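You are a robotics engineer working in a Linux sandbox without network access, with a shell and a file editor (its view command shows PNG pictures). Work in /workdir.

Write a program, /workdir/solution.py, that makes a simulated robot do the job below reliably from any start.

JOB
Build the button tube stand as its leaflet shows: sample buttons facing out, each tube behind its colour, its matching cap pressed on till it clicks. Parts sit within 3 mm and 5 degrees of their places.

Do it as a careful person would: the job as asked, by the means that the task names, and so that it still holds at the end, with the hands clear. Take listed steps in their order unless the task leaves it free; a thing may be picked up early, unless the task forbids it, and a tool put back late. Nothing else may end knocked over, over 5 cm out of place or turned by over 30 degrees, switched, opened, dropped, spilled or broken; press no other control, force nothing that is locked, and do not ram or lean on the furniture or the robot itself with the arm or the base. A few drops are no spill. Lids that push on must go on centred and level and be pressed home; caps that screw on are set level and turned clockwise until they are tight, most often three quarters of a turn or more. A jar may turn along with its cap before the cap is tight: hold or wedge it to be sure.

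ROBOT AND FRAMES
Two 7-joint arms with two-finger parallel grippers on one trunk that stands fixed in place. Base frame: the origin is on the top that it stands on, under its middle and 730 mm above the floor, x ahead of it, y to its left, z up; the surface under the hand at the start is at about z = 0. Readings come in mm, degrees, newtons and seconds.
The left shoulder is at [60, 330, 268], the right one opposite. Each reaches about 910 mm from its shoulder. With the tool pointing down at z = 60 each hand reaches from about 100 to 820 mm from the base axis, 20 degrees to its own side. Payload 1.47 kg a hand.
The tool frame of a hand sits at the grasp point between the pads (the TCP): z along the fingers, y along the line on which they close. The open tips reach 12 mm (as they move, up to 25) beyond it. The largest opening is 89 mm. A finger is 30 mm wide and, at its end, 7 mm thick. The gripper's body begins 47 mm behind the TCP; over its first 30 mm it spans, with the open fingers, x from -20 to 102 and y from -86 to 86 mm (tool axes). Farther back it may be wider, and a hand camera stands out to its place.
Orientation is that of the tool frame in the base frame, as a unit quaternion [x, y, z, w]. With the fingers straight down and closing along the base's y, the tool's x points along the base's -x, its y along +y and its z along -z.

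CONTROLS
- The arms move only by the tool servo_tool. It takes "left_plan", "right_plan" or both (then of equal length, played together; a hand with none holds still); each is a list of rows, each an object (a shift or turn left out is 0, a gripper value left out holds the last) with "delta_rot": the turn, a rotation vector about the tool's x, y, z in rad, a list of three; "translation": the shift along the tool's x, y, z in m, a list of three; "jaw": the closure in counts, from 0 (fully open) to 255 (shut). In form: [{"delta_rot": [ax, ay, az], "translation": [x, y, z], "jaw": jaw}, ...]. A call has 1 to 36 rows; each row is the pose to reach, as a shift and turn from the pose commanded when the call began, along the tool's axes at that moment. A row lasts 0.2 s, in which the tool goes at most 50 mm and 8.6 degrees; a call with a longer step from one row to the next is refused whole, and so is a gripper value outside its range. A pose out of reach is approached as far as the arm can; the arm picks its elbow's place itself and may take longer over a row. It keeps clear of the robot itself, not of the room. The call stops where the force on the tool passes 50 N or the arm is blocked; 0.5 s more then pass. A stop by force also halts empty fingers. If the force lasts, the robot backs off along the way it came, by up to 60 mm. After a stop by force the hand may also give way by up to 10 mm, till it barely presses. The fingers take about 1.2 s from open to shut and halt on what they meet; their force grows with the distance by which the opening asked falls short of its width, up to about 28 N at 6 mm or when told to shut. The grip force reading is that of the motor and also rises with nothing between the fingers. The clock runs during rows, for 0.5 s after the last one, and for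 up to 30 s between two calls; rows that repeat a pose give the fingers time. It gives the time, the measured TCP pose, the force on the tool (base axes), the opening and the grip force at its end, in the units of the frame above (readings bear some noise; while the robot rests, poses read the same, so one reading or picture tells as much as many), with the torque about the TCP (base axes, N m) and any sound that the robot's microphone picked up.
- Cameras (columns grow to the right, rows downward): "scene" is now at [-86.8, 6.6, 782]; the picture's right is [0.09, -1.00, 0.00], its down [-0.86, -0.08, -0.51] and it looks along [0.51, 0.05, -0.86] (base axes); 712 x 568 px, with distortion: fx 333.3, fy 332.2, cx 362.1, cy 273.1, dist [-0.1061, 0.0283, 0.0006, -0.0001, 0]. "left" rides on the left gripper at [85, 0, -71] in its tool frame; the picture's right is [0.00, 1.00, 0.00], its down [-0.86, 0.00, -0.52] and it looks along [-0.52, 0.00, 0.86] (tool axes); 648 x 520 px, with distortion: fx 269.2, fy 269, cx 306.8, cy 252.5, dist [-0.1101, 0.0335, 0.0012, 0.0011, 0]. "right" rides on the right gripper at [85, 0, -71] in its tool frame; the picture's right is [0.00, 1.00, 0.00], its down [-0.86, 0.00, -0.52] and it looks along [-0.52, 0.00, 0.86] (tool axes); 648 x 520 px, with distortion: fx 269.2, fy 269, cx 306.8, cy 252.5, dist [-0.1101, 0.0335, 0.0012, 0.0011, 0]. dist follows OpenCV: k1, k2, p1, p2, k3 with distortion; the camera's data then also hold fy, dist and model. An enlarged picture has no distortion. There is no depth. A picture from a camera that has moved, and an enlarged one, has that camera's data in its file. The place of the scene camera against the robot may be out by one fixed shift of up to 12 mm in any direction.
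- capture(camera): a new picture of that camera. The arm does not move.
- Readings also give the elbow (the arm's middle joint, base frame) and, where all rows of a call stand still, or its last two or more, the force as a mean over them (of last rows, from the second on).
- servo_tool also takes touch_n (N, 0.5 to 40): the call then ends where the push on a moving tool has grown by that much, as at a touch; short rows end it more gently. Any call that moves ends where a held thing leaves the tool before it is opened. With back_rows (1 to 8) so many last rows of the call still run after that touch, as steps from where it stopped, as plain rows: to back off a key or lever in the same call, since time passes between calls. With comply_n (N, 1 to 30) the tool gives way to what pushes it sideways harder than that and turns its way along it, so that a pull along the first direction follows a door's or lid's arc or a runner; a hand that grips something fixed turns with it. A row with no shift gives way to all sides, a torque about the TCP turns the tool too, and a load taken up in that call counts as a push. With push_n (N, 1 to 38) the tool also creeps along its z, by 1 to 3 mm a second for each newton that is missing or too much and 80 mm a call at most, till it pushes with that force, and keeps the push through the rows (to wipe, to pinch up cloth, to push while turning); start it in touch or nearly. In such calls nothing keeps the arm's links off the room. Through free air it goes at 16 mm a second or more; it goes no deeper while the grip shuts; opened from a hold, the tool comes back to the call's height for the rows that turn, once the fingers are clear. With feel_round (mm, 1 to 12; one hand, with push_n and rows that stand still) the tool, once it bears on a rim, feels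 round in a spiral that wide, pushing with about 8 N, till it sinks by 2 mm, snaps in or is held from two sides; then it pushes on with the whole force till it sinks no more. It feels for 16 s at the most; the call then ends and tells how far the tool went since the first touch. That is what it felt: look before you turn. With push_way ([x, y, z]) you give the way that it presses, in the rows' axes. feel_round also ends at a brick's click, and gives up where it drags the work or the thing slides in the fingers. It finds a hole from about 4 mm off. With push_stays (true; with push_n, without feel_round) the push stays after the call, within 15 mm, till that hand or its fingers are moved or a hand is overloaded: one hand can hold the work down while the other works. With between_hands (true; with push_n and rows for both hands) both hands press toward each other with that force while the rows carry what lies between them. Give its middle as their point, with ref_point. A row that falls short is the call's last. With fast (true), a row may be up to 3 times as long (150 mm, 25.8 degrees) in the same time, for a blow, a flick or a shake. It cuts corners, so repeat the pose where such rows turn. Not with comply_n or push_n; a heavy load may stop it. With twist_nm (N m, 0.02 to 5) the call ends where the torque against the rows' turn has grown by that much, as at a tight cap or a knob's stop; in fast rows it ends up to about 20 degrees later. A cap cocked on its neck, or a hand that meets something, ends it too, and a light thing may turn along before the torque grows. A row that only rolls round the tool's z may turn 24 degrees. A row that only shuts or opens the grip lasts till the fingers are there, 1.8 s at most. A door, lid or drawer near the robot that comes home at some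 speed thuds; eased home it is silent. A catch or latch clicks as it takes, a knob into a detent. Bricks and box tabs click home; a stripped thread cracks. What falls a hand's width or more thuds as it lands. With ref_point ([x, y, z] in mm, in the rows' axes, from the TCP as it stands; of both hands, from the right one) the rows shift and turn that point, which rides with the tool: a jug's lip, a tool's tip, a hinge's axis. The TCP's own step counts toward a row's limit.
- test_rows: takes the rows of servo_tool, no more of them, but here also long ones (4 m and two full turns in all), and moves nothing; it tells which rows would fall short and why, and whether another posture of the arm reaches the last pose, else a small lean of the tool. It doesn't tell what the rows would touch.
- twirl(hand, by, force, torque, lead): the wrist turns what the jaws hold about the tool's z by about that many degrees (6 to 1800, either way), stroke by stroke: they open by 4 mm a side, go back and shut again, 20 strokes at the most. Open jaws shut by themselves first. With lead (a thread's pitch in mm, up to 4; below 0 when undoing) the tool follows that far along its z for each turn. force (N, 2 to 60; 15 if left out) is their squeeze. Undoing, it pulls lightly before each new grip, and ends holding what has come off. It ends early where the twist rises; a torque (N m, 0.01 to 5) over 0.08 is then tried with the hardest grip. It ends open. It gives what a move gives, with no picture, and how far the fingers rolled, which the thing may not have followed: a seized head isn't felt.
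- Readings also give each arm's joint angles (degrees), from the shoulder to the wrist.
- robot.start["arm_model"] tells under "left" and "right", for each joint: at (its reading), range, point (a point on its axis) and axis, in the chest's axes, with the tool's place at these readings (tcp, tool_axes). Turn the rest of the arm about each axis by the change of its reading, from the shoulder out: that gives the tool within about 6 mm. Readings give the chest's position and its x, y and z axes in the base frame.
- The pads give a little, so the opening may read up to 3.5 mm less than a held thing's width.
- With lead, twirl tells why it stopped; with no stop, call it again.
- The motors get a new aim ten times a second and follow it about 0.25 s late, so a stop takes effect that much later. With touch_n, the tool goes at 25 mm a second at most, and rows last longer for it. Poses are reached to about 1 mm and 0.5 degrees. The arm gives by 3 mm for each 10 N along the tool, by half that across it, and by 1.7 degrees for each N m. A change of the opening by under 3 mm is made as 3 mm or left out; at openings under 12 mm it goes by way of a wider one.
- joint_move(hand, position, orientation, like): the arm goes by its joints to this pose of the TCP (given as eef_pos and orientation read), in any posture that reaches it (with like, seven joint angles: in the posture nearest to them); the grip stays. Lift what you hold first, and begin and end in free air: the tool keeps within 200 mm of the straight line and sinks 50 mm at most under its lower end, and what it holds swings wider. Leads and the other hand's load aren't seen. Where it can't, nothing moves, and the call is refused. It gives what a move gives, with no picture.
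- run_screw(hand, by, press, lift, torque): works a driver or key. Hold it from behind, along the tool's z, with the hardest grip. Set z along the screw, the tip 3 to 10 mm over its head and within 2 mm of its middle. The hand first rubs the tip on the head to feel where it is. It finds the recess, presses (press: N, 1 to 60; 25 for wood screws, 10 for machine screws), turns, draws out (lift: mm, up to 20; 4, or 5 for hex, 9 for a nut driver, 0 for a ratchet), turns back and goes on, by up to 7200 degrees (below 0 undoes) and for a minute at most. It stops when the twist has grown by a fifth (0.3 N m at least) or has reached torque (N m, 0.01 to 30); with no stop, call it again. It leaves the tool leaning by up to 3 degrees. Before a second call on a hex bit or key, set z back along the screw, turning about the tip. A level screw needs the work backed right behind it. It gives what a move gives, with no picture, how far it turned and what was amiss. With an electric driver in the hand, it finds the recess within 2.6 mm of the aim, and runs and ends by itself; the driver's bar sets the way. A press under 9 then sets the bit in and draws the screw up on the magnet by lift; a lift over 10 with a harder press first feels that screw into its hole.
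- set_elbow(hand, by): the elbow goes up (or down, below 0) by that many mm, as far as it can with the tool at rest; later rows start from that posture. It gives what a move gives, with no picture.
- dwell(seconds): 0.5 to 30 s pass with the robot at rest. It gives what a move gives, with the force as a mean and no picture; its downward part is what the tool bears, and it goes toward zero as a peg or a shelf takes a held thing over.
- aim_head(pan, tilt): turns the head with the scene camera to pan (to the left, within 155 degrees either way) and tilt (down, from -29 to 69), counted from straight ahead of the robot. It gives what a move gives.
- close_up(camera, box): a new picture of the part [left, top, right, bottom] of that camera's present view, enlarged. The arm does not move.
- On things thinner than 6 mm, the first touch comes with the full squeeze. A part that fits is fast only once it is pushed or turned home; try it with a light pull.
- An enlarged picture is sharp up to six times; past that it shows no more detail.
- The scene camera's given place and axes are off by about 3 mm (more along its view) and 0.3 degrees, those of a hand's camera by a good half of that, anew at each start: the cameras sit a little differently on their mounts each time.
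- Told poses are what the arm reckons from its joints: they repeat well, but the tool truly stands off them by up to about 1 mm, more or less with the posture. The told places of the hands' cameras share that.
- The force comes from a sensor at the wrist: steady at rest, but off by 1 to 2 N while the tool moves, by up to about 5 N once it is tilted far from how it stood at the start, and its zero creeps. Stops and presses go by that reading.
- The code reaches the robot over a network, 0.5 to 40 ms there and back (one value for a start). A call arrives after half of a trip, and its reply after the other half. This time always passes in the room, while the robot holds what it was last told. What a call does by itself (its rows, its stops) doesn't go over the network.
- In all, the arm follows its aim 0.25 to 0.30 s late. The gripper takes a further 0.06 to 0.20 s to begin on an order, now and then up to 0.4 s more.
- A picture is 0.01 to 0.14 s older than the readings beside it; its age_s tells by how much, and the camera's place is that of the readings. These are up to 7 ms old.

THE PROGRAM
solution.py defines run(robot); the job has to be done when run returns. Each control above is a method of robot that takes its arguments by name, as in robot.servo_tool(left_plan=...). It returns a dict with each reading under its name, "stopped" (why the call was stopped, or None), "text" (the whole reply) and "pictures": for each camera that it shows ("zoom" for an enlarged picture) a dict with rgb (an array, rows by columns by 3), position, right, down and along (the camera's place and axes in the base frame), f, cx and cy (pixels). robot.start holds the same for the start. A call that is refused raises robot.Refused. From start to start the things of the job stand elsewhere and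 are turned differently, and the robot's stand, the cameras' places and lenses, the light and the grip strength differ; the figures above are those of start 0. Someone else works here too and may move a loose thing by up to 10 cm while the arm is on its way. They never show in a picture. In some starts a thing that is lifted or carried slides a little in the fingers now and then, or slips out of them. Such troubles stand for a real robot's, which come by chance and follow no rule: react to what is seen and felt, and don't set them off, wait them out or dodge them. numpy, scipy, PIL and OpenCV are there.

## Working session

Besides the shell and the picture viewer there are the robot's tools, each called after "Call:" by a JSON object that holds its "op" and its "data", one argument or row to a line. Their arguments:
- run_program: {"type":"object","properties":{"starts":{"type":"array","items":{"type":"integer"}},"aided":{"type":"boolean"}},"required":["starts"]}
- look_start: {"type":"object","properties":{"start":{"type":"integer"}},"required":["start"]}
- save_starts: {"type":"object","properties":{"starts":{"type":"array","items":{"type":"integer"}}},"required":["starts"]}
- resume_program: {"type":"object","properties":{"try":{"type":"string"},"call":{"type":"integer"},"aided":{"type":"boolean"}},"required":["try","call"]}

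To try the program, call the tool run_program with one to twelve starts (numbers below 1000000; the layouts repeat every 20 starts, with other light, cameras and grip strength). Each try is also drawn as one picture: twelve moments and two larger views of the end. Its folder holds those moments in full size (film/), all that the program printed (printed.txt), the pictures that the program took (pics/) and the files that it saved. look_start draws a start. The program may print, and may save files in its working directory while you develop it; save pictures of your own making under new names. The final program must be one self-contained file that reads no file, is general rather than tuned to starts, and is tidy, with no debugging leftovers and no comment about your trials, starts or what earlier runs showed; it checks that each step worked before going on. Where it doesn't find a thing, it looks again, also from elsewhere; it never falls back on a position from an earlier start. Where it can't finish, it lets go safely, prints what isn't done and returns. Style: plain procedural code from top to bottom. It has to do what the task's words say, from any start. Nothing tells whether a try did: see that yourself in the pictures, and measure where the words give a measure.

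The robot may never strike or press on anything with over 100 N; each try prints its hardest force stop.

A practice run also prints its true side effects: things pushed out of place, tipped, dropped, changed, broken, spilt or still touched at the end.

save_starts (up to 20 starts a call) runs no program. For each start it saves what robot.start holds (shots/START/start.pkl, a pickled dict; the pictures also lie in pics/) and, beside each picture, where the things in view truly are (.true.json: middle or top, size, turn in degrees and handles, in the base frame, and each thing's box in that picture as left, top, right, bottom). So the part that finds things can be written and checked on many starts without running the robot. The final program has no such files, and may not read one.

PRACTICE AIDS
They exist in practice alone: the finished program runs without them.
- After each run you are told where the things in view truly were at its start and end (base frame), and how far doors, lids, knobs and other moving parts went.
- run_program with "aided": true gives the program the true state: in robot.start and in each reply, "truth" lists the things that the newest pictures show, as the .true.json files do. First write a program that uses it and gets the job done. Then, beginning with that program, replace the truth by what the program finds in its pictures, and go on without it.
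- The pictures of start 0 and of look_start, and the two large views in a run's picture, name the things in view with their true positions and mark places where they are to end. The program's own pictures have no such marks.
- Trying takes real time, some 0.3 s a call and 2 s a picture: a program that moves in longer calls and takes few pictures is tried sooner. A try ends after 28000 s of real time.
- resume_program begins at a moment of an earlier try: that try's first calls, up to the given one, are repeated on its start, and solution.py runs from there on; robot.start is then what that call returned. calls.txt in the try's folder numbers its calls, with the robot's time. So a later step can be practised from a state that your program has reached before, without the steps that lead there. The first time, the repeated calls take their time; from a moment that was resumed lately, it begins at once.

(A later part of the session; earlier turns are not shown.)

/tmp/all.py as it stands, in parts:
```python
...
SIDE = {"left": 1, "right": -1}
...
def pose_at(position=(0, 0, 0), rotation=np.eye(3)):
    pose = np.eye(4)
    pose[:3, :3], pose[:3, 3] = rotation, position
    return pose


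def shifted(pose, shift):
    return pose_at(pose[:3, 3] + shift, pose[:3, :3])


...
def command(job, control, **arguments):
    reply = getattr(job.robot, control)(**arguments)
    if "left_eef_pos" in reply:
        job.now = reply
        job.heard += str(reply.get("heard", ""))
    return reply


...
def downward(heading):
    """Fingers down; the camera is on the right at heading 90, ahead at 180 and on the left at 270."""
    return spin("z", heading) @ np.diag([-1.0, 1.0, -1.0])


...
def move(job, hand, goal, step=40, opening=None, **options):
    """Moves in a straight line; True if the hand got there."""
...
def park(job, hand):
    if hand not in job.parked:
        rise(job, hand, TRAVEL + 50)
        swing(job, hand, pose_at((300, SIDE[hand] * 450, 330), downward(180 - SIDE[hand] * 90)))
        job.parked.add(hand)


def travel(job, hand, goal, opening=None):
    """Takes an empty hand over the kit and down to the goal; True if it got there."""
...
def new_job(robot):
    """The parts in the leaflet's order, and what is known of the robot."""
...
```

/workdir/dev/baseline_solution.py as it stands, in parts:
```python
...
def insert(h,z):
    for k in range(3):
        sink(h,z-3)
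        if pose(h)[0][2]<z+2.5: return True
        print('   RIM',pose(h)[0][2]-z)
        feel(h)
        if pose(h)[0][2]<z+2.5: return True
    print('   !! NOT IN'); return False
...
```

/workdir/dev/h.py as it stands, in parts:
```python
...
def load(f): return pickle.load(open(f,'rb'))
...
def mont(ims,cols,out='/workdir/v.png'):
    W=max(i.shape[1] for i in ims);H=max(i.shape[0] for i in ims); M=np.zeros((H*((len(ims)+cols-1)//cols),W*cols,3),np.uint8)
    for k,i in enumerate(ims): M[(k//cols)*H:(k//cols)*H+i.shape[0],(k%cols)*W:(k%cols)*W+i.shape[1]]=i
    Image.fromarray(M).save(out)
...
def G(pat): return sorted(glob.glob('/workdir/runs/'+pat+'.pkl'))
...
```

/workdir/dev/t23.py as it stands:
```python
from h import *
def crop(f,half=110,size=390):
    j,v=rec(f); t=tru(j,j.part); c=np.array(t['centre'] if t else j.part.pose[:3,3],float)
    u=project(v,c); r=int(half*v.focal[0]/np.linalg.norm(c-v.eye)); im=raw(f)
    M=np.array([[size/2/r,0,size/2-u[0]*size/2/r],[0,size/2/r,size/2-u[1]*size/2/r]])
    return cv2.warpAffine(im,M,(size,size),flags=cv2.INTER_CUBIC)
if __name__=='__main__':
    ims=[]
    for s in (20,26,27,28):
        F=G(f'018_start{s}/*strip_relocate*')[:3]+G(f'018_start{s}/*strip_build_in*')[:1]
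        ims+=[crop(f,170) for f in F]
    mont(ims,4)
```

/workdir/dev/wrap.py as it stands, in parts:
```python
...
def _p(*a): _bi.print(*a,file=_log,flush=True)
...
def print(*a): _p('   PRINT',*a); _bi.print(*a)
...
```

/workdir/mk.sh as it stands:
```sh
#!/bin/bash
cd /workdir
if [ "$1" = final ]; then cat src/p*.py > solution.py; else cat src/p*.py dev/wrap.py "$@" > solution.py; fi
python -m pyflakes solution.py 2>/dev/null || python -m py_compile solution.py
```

View /workdir/v.png

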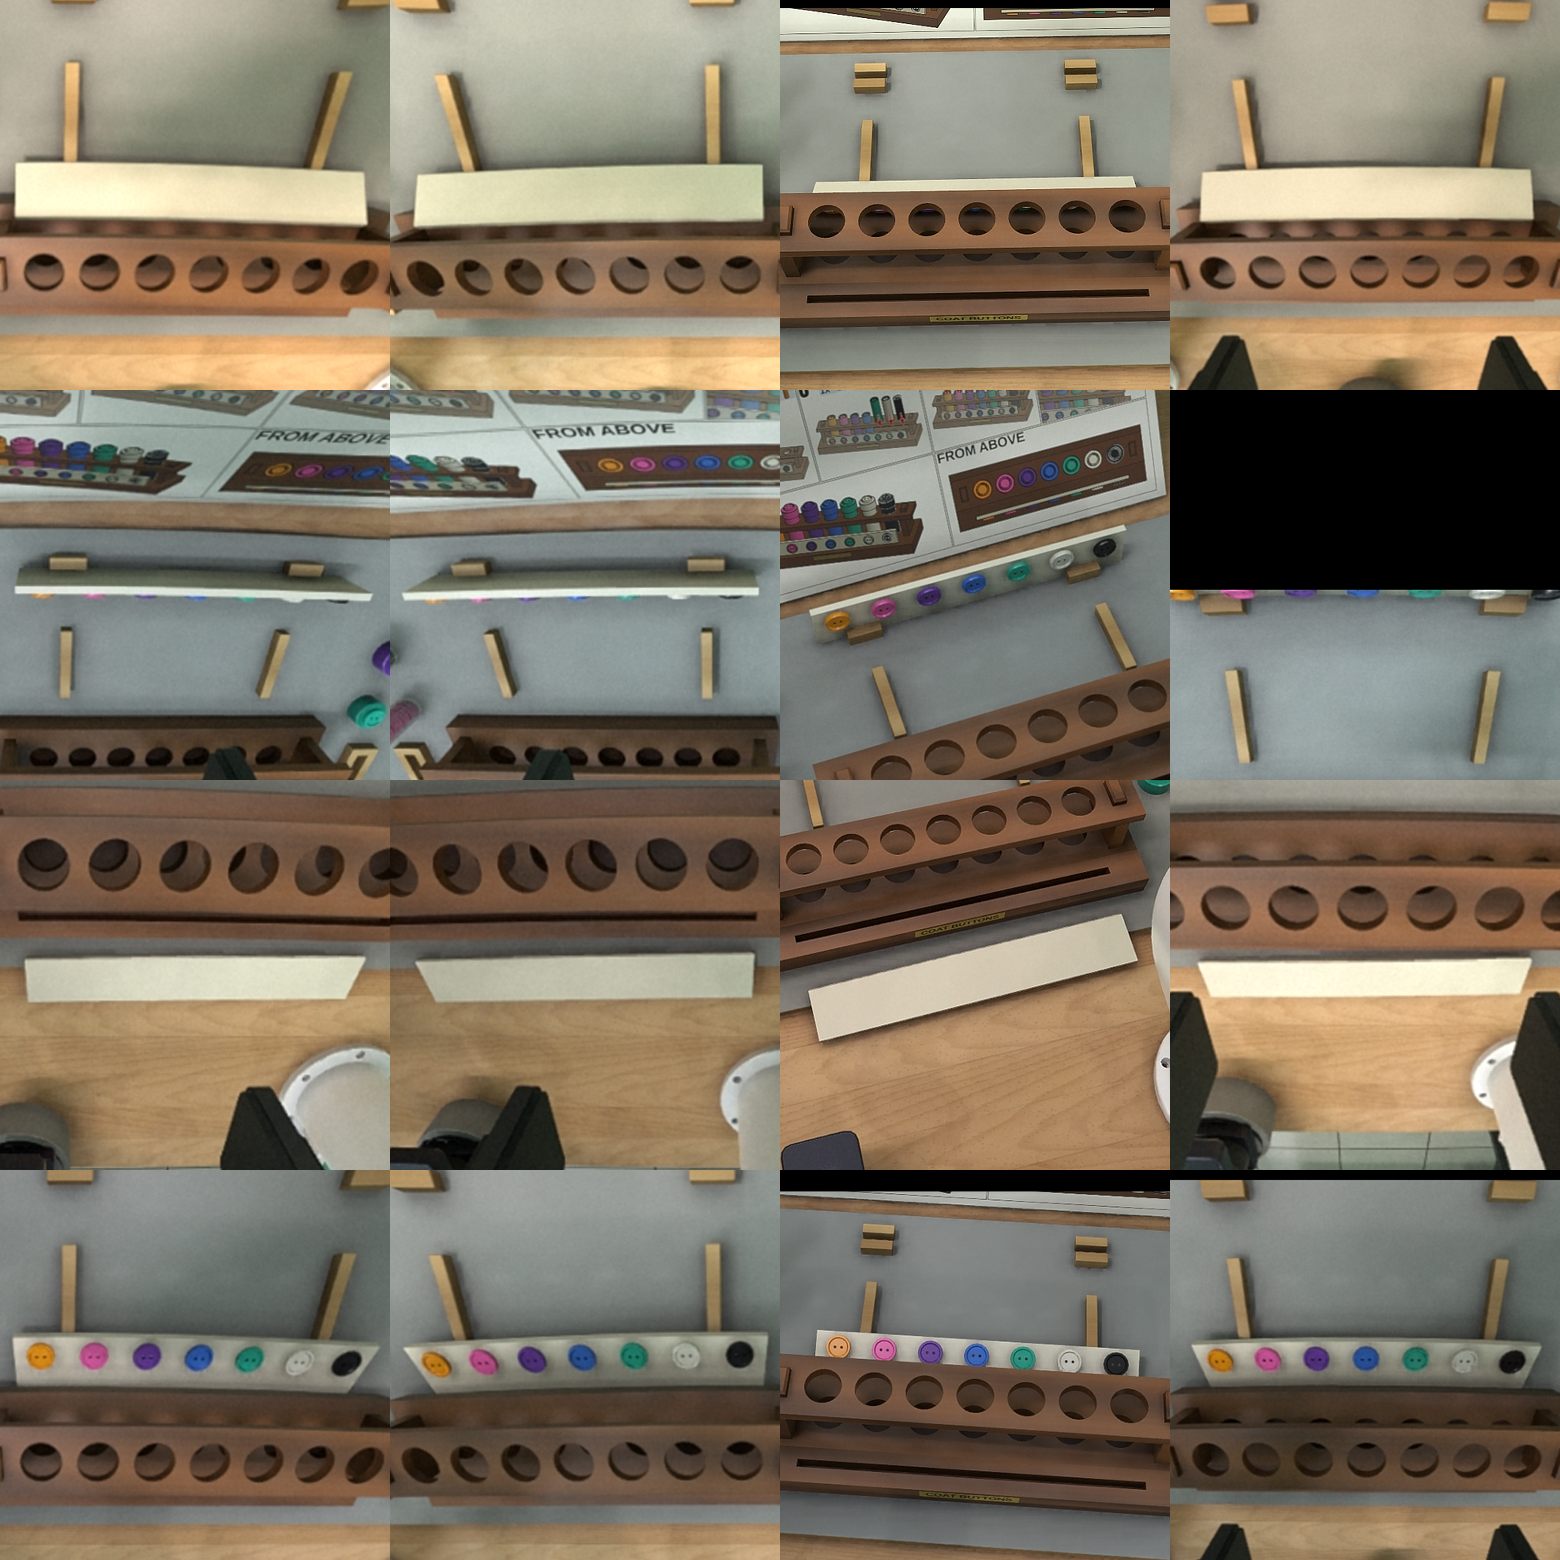

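```bash
cd /workdir/dev && cat > t24.py <<'EOF'
from t23 import *
ims=[]
for s,c in [(20,'blue'),(20,'purple'),(20,'black'),(20,'white'),(26,'blue'),(26,'pink'),(27,'blue'),(27,'purple'),(27,'pink'),(27,'orange'),(27,'white'),(28,'orange'),(28,'teal'),(28,'pink'),(28,'purple'),(26,'black')]:
    F=G(f'018_start{s}/*{c}_tube_relocate*')
    im=crop(F[1],130,360); cv2.putText(im,f'{s} {c}',(5,20),0,.6,(255,0,0),2); ims.append(im)
    t=open(f'/workdir/runs/018_start{s}/log.txt').read().split(f'== {c} tube')[1].split('\n== ')[0].split('\n')
    for i,l in enumerate(t):
        if '!! pick' in l or 'hand_over False' in l:
            L=[x for x in t[max(0,i-4):i] if 'stopped' in x or 'REFUS' in x or 'track' in x and 'None' in x] or t[i-3:i-2]
            print(s,c,re.sub(r'J \[.*?\]|\s+',' ',L[-1])[:130])
mont(ims,4)
EOF
python t24.py
```

```text
20 blue  218 r 446.8 servo at [341.2 -45.8 306.2] hd 200.4 ln 45.2 F [-0.1, -1.7, 0.0] w 42.4   {'touch_n': 6} stopped in row 1 (right han
20 blue  249 l 514.8 servo at [316.5 223.1 61.1] hd 241.4 ln 1.7 F [0.1, -0.1, -0.5] w 42.4   {'touch_n': 6} stopped in row 1 (left hand):
20 purple  287 l 584.8 servo at [404.9 111.2 49.3] hd 156.0 ln 8.9 F [-0.2, -0.5, 0.1] w 42.4   {'touch_n': 6} stopped in row 1 (left hand):
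20 black  497 l 961.5 servo at [399.9 232.1 36. ] hd 200.3 ln 6.5 F [-0.6, -0.3, 1.2] w 42.4   {'touch_n': 6} stopped in row 1 (left hand):
20 white  570 r 1091.0 servo at [257. 287.8 44.4] hd 188.8 ln 0.3 F [0.2, -0.7, 1.5] w 42.4   {'touch_n': 6} stopped in row 1 (right hand):
20 white  REFUSED joint_move it found no way there; nothing moved
26 blue  210 l 423.8 servo at [ 355.2 -113.8 106.7] hd 90.3 ln 0.1 F [-0.2, 0.6, 1.3] w 42.0   {'touch_n': 6} stopped in row 2 (left hand)
26 blue  228 l 467.4 servo at [355.8 -84.1 106.5] hd 269.1 ln 0.2 F [0.2, 0.1, 1.1] w 42.0   {'touch_n': 6} stopped in row 3 (left hand): 
27 blue  144 r 277.5 servo at [ 363.9 -108.3 66. ] hd 280.0 ln 0.1 F [1.6, 0.4, 1.3] w 42.1   {'touch_n': 6} stopped in row 1 (right hand)
27 blue  160 r 307.5 servo at [ 368.7 -140.7 61. ] hd 99.7 ln 0.3 F [-0.2, -0.1, 0.0] w 42.5   {'touch_n': 6} stopped in row 1 (right hand
27 purple  199 l 381.9 servo at [390.8 127.3 123.8] hd 322.2 ln 0.3 F [-0.3, -0.2, 1.8] w 42.8   {'touch_n': 6} stopped in row 2 (left hand)
27 purple  215 l 422.5 servo at [375.8 140. 121.2] hd 317.3 ln 7.3 F [-0.3, 0.2, 0.7] w 42.5   {'touch_n': 6} stopped in row 2 (left hand): 
27 pink  259 r 511.0 servo at [253.4 47.2 56.6] hd 0.5 ln 0.2 F [-0.1, -1.4, 0.9] w 42.1   {'touch_n': 6} stopped in row 1 (right hand): t
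27 pink  278 r 548.8 servo at [241.6 47.1 56.7] hd 0.3 ln 0.1 F [0.4, -0.9, 0.4] w 42.1   {'touch_n': 6} stopped in row 1 (right hand): th
27 orange  320 l 636.0 servo at [351.5 109.9 123.5] hd 321.9 ln 0.5 F [0.3, -0.5, 1.7] w 42.5   {'touch_n': 6} stopped in row 2 (left hand):
27 orange  338 l 683.1 servo at [342.9 119.7 126.1] hd 322.4 ln 6.7 F [0.5, -0.3, 1.1] w 42.8   {'touch_n': 6} stopped in row 2 (left hand):
27 white  415 r 830.4 servo at [ 353.9 -254.2 106.7] hd 89.7 ln 0.2 F [-0.2, -1.3, 1.0] w 42.8   {'touch_n': 6} stopped in row 2 (right han
27 white  427 r 854.0 servo at [ 355.9 -265.9 105.1] hd 90.0 ln 0.0 F [0.2, -1.1, -0.8] w 42.1   {'touch_n': 6} stopped in row 3 (right han
28 orange  310 l 594.8 servo at [330.2 161.3 40.2] hd 359.9 ln 0.2 F [0.2, 1.5, 1.7] w 42.2   {'touch_n': 6} stopped in row 1 (left hand): t
28 orange  327 l 627.6 servo at [321.1 161.5 40.6] hd 359.5 ln 0.1 F [-0.2, 1.7, 1.8] w 41.6   {'touch_n': 6} stopped in row 1 (left hand): 
28 teal  511 l 952.1 servo at [413.4 66.7 44.7] hd 104.8 ln 0.1 F [-0.1, -0.3, 1.7] w 41.6   {'touch_n': 6} stopped in row 1 (left hand): 
```

View /workdir/v.png

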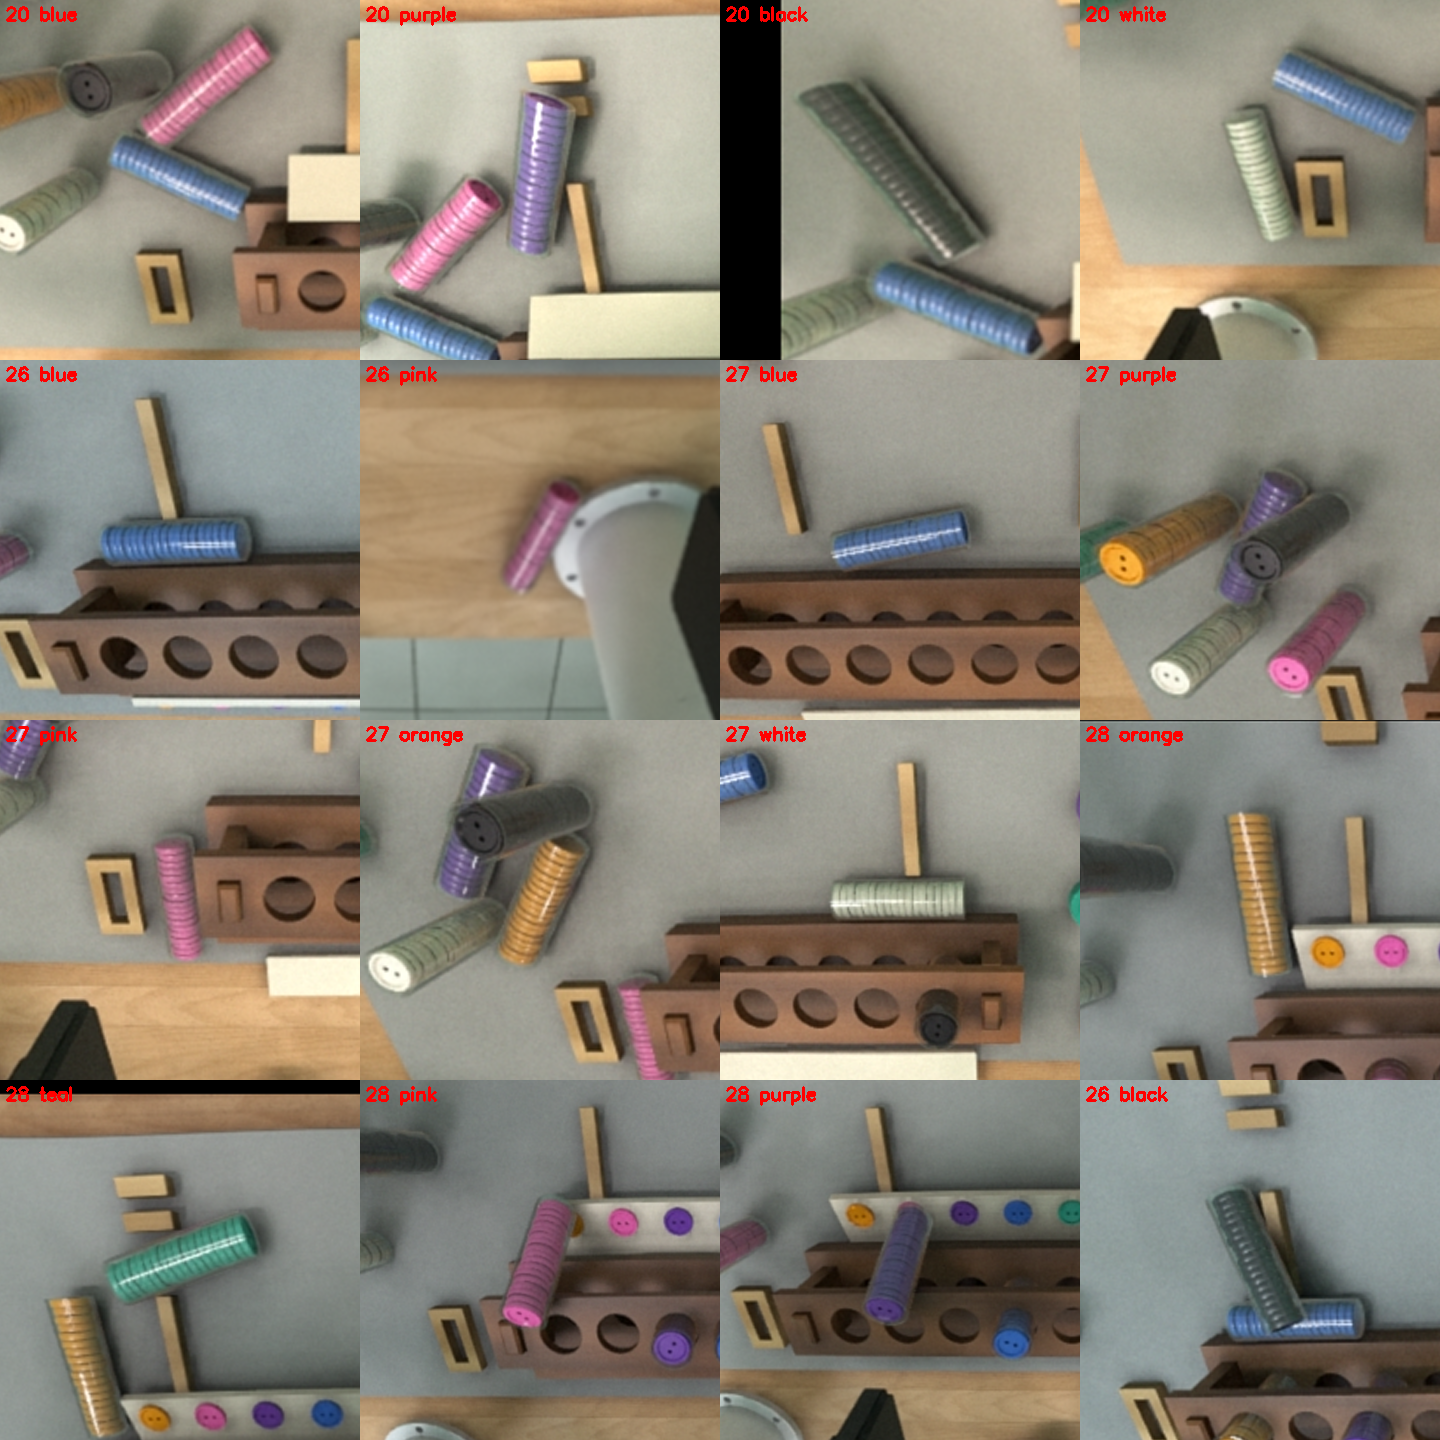

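```bash
cd /workdir && grep -l "left the tool" runs/0*/*.txt; for f in $(grep -l "left the tool" runs/01[1-4]*/*.txt); do echo "## $f"; grep -B4 -A2 "left the tool" $f | cut -c1-330 | sed 's/  */ /g'; done | head -90
```

```text
runs/011_start6/log.txt
runs/012_start13/log.txt
runs/012_start2/log.txt
runs/012_start5/log.txt
runs/012_start8/log.txt
runs/014_start17/log.txt
## runs/011_start6/log.txt
 !! moved holed plate [302.0, -201.0, 102.0] -> [302.0, -200.0, 78.0] -90.0 0
r 68.9 [ 488. -200. 90.] at [ 488. -198.5 89.9] [ -0.16 0.32 -90. ] F [0.1, -0.1, -0.9] M [0.0, 0.02, 0.01] w 30.5 0.1 J [ 8 8 8 132 -1 40 -72] E [ 151 -309 551] 
r 70.8 [ 488. -200. 56.] at [ 488.3 -200.2 56.2] [ 0.24 0.08 -90. ] F [0.2, 0.3, -0.5] M [-0.03, 0.04, 0.0] w 30.5 0.1 J [ 9 13 8 133 -3 34 -71] E [ 172 -305 543] 
r 72.1 at [ 488.3 -200.2 56.1] [ 0.24 0.08 -90. ] F [0.6, 0.1, -0.5] M [0.01, 0.07, 0.0] w 10.4 28.2 J [ 9 13 8 133 -3 34 -71] E [ 172 -305 543] {'left_mean force': [-0.1, -0.56, 0.2], 'right_mean force': [0.36, 0.25, -0.36]}
r 73.4 [ 488. -200. 150.] at [ 488. -200.3 126.5] [ -0.24 -0.08 -90. ] F [-0.1, 0.1, -0.6] M [-0.02, -0.01, 0.0] w 0.0 20.4 J [ 8 4 9 130 -1 46 -72] E [ 130 -312 557] stopped in row 4 (right hand): the held thing left the tool; the commanded pose is now the measured one {'stopped in row 4 (right hand)': 'the held th
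 !! LOST? sample strip stopped in row 4 (right hand): the held thing left the tool; the commanded pose is now the measured one None
r 74.9 at [ 488. -200.3 126.5] [ -0.16 -0.16 -90. ] F [0.1, 0.0, -0.4] M [-0.01, 0.01, 0.0] w 0.0 21.2 J [ 8 4 9 130 -1 46 -72] E [ 130 -312 557] {'left_mean force': [-0.11, -0.5, 0.2], 'right_mean force': [0.03, 0.07, -0.33]}
 {'name': 'sample strip', 'centre': [485.0, -200.0, 31.0], 'size': [280.0, 11.0, 44.0], 'yaw': -90.0, 'tilt': 9, 'foot_top_z': [8.0, 53.0]}
## runs/012_start13/log.txt
l 77.8 [438. 0. 90.] at [438.3 -0.2 91. ] [-0.16 0.32 89.84] F [0.2, -0.3, 0.2] M [0.04, 0.02, 0.01] w 30.5 0.1 J [ 40 17 1 120 0 43 -49] E [162 243 534] 
l 79.8 [438. 0. 56.] at [437.1 -0.3 55.5] [-0.08 0.24 90.4 ] F [0.0, 0.3, 0.4] M [-0.05, 0.0, 0.01] w 30.0 0.0 J [ 40 21 1 121 -1 38 -48] E [176 231 524] 
l 81.1 at [437.2 -0.3 55.5] [-0.08 -0.24 90.32] F [-0.3, 0.0, 0.4] M [-0.03, -0.06, 0.02] w 10.5 28.1 J [ 40 21 1 121 -1 38 -48] E [176 230 523] 
l 82.7 [438. 0. 150.] at [437.8 0.8 150.2] [-0.24 0.24 90.32] F [-0.1, -0.2, -0.4] M [0.02, -0.01, 0.01] w 10.5 28.3 J [ 39 11 2 117 0 52 -48] E [141 262 546] 
l 84.6 [203.8 0. 150. ] at [280.3 1.4 150.4] [ 0.08 -0.08 89.84] F [-0.1, -0.2, 0.1] M [0.02, -0.02, 0.01] w 0.0 20.6 J [ 46 -8 10 139 2 49 -35] E [ 61 316 565] stopped in row 7 (left hand): the held thing left the tool; the commanded pose is now the measured one {'heard': 'thud'}
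 !! LOST? sample strip stopped in row 7 (left hand): the held thing left the tool; the commanded pose is now the measured one thud
l 86.1 at [280.4 1.2 150.5] [ 0.24 -0.24 89.84] F [-0.1, -0.3, 0.2] M [0.04, -0.01, 0.02] w 0.0 21.1 J [ 46 -8 10 139 2 49 -36] E [ 61 316 565] 
 {'name': 'sample strip', 'centre': [310.0, 1.0, 28.0], 'size': [280.0, 11.0, 44.0], 'yaw': -90.0, 'tilt': 73, 'foot_top_z': [16.0, 39.0]}
## runs/012_start2/log.txt
l 187.4 [365. 295. 132.] at [365.4 295.1 133.2] [ 0.32 0.16 90.32] F [0.3, -0.2, 0.0] M [0.03, 0.04, 0.0] w 42.9 0.0 J [ 18 -24 -12 157 -6 48 -78] E [ -7 362 556] 
l 189.3 [365. 295. 100.] at [364.5 295.3 99.3] [ 0. 0. 89.68] F [0.1, -0.2, 0.2] M [0.02, 0.02, 0.01] w 42.9 0.0 J [ 18 -20 -12 160 -6 40 -79] E [ 17 356 561] 
l 190.6 at [364.5 295.3 99.2] [ 0. -0.32 89.68] F [0.1, -0.1, 0.9] M [-0.01, 0.04, 0.0] w 28.1 24.7 J [ 18 -19 -12 160 -7 40 -79] E [ 17 355 561] 
l 192.4 [365. 295. 210.] at [365. 294.7 210.2] [-0.24 0.08 90.16] F [0.3, -0.2, -0.4] M [0.02, 0.05, 0.0] w 28.1 24.9 J [ 18 -32 -10 149 -6 63 -78] E [-45 373 543] 
l 194.2 [246.5 115.9 210. ] at [264.8 144.6 210.3] [-0.41 -0.07 92.11] F [0.1, 0.0, 0.1] M [0.01, 0.04, 0.01] w 0.0 15.4 J [ 30 -40 11 154 7 66 -52] E [-73 396 526] stopped in row 7 (left hand): the held thing left the tool; the commanded pose is now the measured one {'heard': 'thud'}
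 !! LOST? orange button tube stopped in row 7 (left hand): the held thing left the tool; the commanded pose is now the measured one thud
l 195.7 at [264.7 144.6 210.2] [-0.33 -0.16 92.11] F [0.1, 0.0, 0.4] M [-0.01, 0.03, 0.01] w 0.0 19.7 J [ 30 -40 11 154 7 66 -52] E [-73 396 526] 
 {'name': 'orange button tube', 'centre': [298.0, 193.0, 54.0], 'size': [28.0, 28.0, 90.0], 'yaw': -78.0, 'tilt': 0, 'foot_top_z': [9.0, 99.0]}
--
l 233.7 [365. 225. 132.] at [364.4 224.6 131.7] [ 0.08 0.08 90.16] F [0.1, -0.1, 0.5] M [0.01, 0.01, 0.01] w 42.2 0.1 J [ 20 -20 0 154 0 46 -71] E [ 10 348 561] 
l 235.5 [365. 225. 100.] at [365.5 224.9 99.9] [-0.4 -0.08 89.6 ] F [0.2, -0.2, 0.0] M [0.03, 0.03, 0.01] w 42.2 0.0 J [ 20 -16 0 157 0 39 -71] E [ 32 340 564] 
l 236.9 at [365.4 225. 99.8] [-0.4 -0.08 89.6 ] F [0.2, -0.1, 0.2] M [0.01, 0.0, 0.01] w 28.1 25.3 J [ 20 -16 0 157 0 38 -71] E [ 32 340 564] 
l 238.6 [365. 225. 210.] at [364.9 225.7 210.9] [ 0. 0. 90.16] F [0.3, 0.0, -0.2] M [0.01, 0.05, -0.01] w 28.1 24.6 J [ 20 -28 0 146 0 62 -71] E [-27 361 551] 
l 240.2 [ 257.5 -123.9 210. ] at [319.7 77.2 210. ] [-0.08 0.08 91.13] F [0.3, -0.5, 0.2] M [0.06, 0.05, -0.01] w 0.0 18.6 J [ 28 -20 15 140 6 60 -50] E [ 5 344 560] stopped in row 6 (left hand): the held thing left the tool; the commanded pose is now the measured one {'heard': 'thud'}
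 !! LOST? black button tube stopped in row 6 (left hand): the held thing left the tool; the commanded pose is now the measured one thud
l 241.7 at [319.7 77.2 210.1] [-0.08 0.24 91.13] F [0.3, -0.1, 0.1] M [0.02, 0.05, 0.0] w 0.0 20.1 J [ 28 -20 15 140 6 60 -50] E [ 5 344 560] 
 {'name': 'black button tube', 'centre': [339.0, 135.0, 54.0], 'size': [28.0, 28.0, 90.0], 'yaw': -74.0, 'tilt': 0, 'foot_top_z': [9.0, 99.0]}
## runs/012_start5/log.txt
l 132.2 [350. 275. 132.] at [350.9 274.8 132.3] [ 0.24 -0.08 89.92] F [-0.1, 0.3, 0.0] M [-0.06, -0.02, 0.0] w 42.8 0.0 J [ 4 -27 7 159 4 48 -83] E [-26 329 553] 
l 134.0 [350. 275. 100.] at [349.8 274.6 100.3] [-0.32 -0.16 89.84] F [-0.2, 0.1, 0.2] M [-0.02, -0.02, 0.0] w 42.8 0.2 J [ 4 -22 8 162 4 40 -82] E [ -3 327 559] 
l 135.3 at [349.7 274.6 100.3] [-0.24 -0.08 89.84] F [-0.4, 0.2, 0.2] M [-0.05, -0.04, 0.0] w 27.9 27.7 J [ 4 -22 8 162 4 40 -82] E [ -3 327 559] 
l 137.1 [350. 275. 210.] at [349. 275.4 209.9] [ 0. -0.16 89.92] F [-0.2, 0.4, -0.4] M [-0.08, -0.04, -0.01] w 27.9 27.6 J [ 3 -35 7 151 4 64 -83] E [-65 329 538] 
l 138.2 [302. 128. 210.] at [323.3 189.3 210.3] [-0.16 -0.16 90.08] F [0.3, 0.2, 0.1] M [-0.05, 0.04, 0.0] w 0.0 15.3 J [ 10 -35 17 150 10 64 -71] E [-68 336 537] stopped in row 4 (left hand): the held thing left the tool; the commanded pose is now the measured one {'heard': 'thud'}
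 !! LOST? pink button tube stopped in row 4 (left hand): the held thing left the tool; the commanded pose is now the measured one thud
l 139.8 at [323.3 189.3 210.2] [-0.08 -0.24 90.08] F [0.1, 0.6, -0.2] M [-0.1, 0.01, 0.0] w 0.0 23.0 J [ 10 -35 17 150 10 64 -71] E [-68 336 537] 
 {'name': 'pink button tube', 'centre': [340.0, 240.0, 54.0], 'size': [28.0, 28.0, 90.0], 'yaw': -65.0, 'tilt': 0, 'foot_top_z': [9.0, 99.0]}
## runs/012_start8/log.txt
l 97.4 [438. 0. 150.] at [437.9 1.9 150. ] [-0.24 -0.08 90.16] F [0.3, 0.0, -0.1] M [0.0, 0.04, 0.01] w 30.5 0.1 J [ 41 11 0 117 0 52 -49] E [140 260 546] 
l 98.4 [438. 0. 90.] at [438.2 -1.4 90.4] [ 0.16 -0. 90.16] F [0.3, 0.3, 0.4] M [-0.05, 0.03, 0.01] w 30.5 0.0 J [ 41 17 0 120 0 44 -49] E [162 241 533] 
l 100.3 [438. 0. 56.] at [437.7 0.7 56.2] [ 0.16 -0. 90.16] F [0.4, 0.3, 0.3] M [-0.05, 0.04, 0.01] w 30.5 0.1 J [ 41 21 0 121 0 38 -49] E [175 231 524] 
l 101.7 at [437.5 0.4 56. ] [-0.41 -0.08 90.16] F [0.8, 0.3, 0.1] M [-0.08, 0.09, 0.0] w 10.5 28.4 J [ 41 20 0 122 -1 38 -48] E [174 231 524] 
l 103.0 [438. 0. 150.] at [438.6 -0. 140.5] [-0.08 0.08 90.16] F [0.1, -0.1, 0.4] M [0.02, 0.0, 0.01] w 0.0 20.9 J [ 40 12 1 117 0 51 -49] E [145 257 544] stopped in row 5 (left hand): the held thing left the tool; the commanded pose is now the measured one 
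 !! LOST? sample strip stopped in row 5 (left hand): the held thing left the tool; the commanded pose is now the measured one None
l 104.6 at [438.4 0.2 140.8] [ 0.16 -0. 90.16] F [0.6, 0.2, 0.2] M [-0.03, 0.08, 0.0] w 0.0 21.0 J [ 40 12 1 117 0 51 -49] E [145 257 544] 
 {'name': 'sample strip', 'centre': [438.0, 0.0, 31.0], 'size': [280.0, 11.0, 44.0], 'yaw': -90.0, 'tilt': 0, 'foot_top_z': [9.0, 53.0]}
## runs/014_start17/log.txt
 18 l 38.4 servo at [ 222. -245.2 110.4] hd 181.4 ln 0.2 F [0.1, 0.2, 0.0] w 40.7 J [74 31 1 94 -1 55 76] 
 19 l 40.4 servo at [ 221.9 -244.8 75.2] hd 181.3 ln 0.2 F [0.2, 0.0, 0.2] w 40.7 J [73 34 1 96 -1 50 76] {'touch_n': 6} 
 20 l 41.8 servo at [ 221.9 -244.7 75.1] hd 181.4 ln 0.2 F [0.0, 0.1, 0.4] w 11.8 J [73 34 1 96 -1 50 76] 
 21 l 42.8 servo at [ 221.9 -245. 110.3] hd 181.4 ln 0.1 F [0.1, 0.1, -0.3] w 11.8 J [73 31 1 94 -1 55 76] 
 22 l 44.2 servo at [ 208.7 -154.6 110.8] hd 180.2 ln 0.3 F [0.3, 0.1, 0.1] w 0.0 J [ 71 16 2 118 0 47 73] stopped in row 4 (left hand): the held thing left the tool; the comman 
 !! set_in end piece False
 24 l 46.7 servo at [ 208.7 -154.1 155.2] hd 180.3 ln 0.4 F [0.0, 0.1, -0.2] w 0.0 J [ 71 12 2 115 0 54 73] 
```

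```bash
cd /workdir && for s in 20 26 27 28; do python - <<EOF
import sys; sys.path.insert(0,'dev')
from h import *
d=load(G('018_start$s/*')[-1]); d=[load(f) for f in G('018_start$s/*')[-6:]]
T={t['name'][:6]:t['tilt'] for x in d for t in (x['truth'] or []) if 'button tube' in t['name']}; print(T)
EOF
done
cat > dev/xD.py <<'EOF'
def T(job,name,hand='left'):
    r=command(job,'capture',camera='scene'); t=[t for t in r['truth'] if t['name'].startswith(name)][0]; _p('TRUTH',t); return t
def dragtest(job,hand,name,off,way,hd,force):
    t=T(job,name); p=np.array([t['centre'][0]+off[0],t['centre'][1]+off[1],t['foot_top_z'][1]+24.])
    top=pose_at(p,downward(hd)); travel(job,hand,shifted(top,(0,0,12)),0); move(job,hand,shifted(top,(0,0,-6)),touch_n=3)
    move(job,hand,shifted(job.aims[hand],way),8,push_n=force); move(job,hand,shifted(job.aims[hand],(0,0,40)))
    park(job,hand); u=T(job,name); _bi.print(name,way,force,'moved',np.subtract(u['centre'],t['centre']),t['yaw'],u['yaw'],u['tilt'])
def run(robot):
    job=new_job(robot)
    for h in SIDE: park(job,h)
    dragtest(job,'left','holed plate',(0,20),(12,0,0),180,5)
    dragtest(job,'left','holed plate',(0,20),(-12,0,0),180,10)
    dragtest(job,'right','blue tube cap',(0,0),(0,40,0),180,3)
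    dragtest(job,'right','blue tube cap',(0,0),(0,-40,0),180,6)
    t=T(job,'purple button'); c=np.array(t['centre'],float)
    top=pose_at(c+(0,28,60),downward(180)); travel(job,'left',top,0); move(job,'left',shifted(top,(0,-42,0)),8); park(job,'left')
    for way,f,hd in (((0,40,0),3,180),((0,40,0),6,180),((-30,0,0),3,180),((40,0,0),6,180)):
        dragtest(job,'left','purple button',(0,0),way,hd,f)
EOF
./mk.sh dev/xD.py
```

```text
{'orange': 0, 'pink b': 180, 'purple': 180, 'blue b': 90, 'teal b': 0, 'white ': 90, 'black ': 180}
{'orange': 0, 'pink b': 90, 'purple': 0, 'blue b': 90, 'teal b': 180, 'white ': 0, 'black ': 0}
{'orange': 90, 'pink b': 90, 'purple': 90, 'blue b': 90, 'teal b': 180, 'white ': 90, 'black ': 0}
{'orange': 90, 'pink b': 180, 'purple': 0, 'blue b': 0, 'teal b': 180, 'white ': 0, 'black ': 0}
```

Call:
{"op": "run_program", "data": {
  "starts": [20],
  "aided": true
}}

```text
start 20: the program ran to its end; ended at 157 s after 89 calls; force stops 0; side effects: none; picture: runs/019_start20/film.png
truly, at the start (base frame, mm): holed plate middle [355.0, 0.0, 26.0], turned -90.0 degrees; sample strip middle [438.0, 0.0, 31.0], turned -90.0 degrees; end piece middle [220.0, 245.0, 45.0], turned -90.0 degrees; end piece middle [220.0, -245.0, 45.0], turned -90.0 degrees; orange button tube middle [365.0, 295.0, 54.0], turned -90.0 degrees; pink button tube middle [300.0, 225.0, 54.0], turned -90.0 degrees; purple button tube middle [430.0, 295.0, 54.0], turned -90.0 degrees; blue button tube middle [300.0, 365.0, 54.0], turned -90.0 degrees; teal button tube middle [365.0, 365.0, 54.0], turned -90.0 degrees; white button tube middle [300.0, 295.0, 54.0], turned -90.0 degrees; black button tube middle [365.0, 225.0, 54.0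], turned -90.0 degrees; orange tube cap middle [300.0, -295.0, 19.0], turned -90.0 degrees; pink tube cap middle [384.0, -365.0, 19.0], turned 150.0 degrees; purple tube cap middle [365.0, -225.0, 19.0], turned -90.0 degrees; blue tube cap middle [433.0, -277.0, 19.0], turned 91.0 degrees; teal tube cap middle [300.0, -225.0, 19.0], turned -90.0 degrees
truly, at the end (base frame, mm): holed plate middle [355.0, 0.0, 26.0], turned -90.0 degrees; sample strip middle [438.0, 0.0, 31.0], turned -90.0 degrees; end piece middle [220.0, 245.0, 45.0], turned -90.0 degrees; end piece middle [220.0, -245.0, 45.0], turned -90.0 degrees; orange button tube middle [365.0, 295.0, 54.0], turned -90.0 degrees; pink button tube middle [300.0, 225.0, 54.0], turned -90.0 degrees; purple button tube middle [439.0, 323.0, 23.0], turned -177.0 degrees; blue button tube middle [300.0, 365.0, 54.0], turned -90.0 degrees; teal button tube middle [365.0, 365.0, 54.0], turned -90.0 degrees; white button tube middle [300.0, 295.0, 54.0], turned -90.0 degrees; black button tube middle [365.0, 225.0, 54.0], turned -90.0 degrees; orange tube cap middle [300.0, -295.0, 19.0], turned -90.0 degrees; pink tube cap middle [384.0, -365.0, 19.0], turned 150.0 degrees; purple tube cap middle [365.0, -225.0, 19.0], turned -90.0 degrees; blue tube cap middle [437.0, -291.0, 19.0], turned 91.0 degrees; teal tube cap middle [300.0, -225.0, 19.0], turned -90.0 degrees
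holed plate (12, 0, 0) 5 moved [1. 0. 0.] -90.0 -90.0 0
holed plate (-12, 0, 0) 10 moved [-1.  0.  0.] -90.0 -90.0 0
blue tube cap (0, 40, 0) 3 moved [1. 9. 0.] 91.0 92.0 0
blue tube cap (0, -40, 0) 6 moved [  3. -23.   0.] 92.0 91.0 0
purple button (0, 40, 0) 3 moved [ 2. 38.  0.] -177.0 -177.0 90
purple button (0, 40, 0) 6 moved [ 2. 40.  0.] -177.0 -177.0 90
purple button (-30, 0, 0) 3 moved [-18.   0.   0.] -177.0 3.0 90
purple button (40, 0, 0) 6 moved [20. -1.  0.] 3.0 -177.0 90
```

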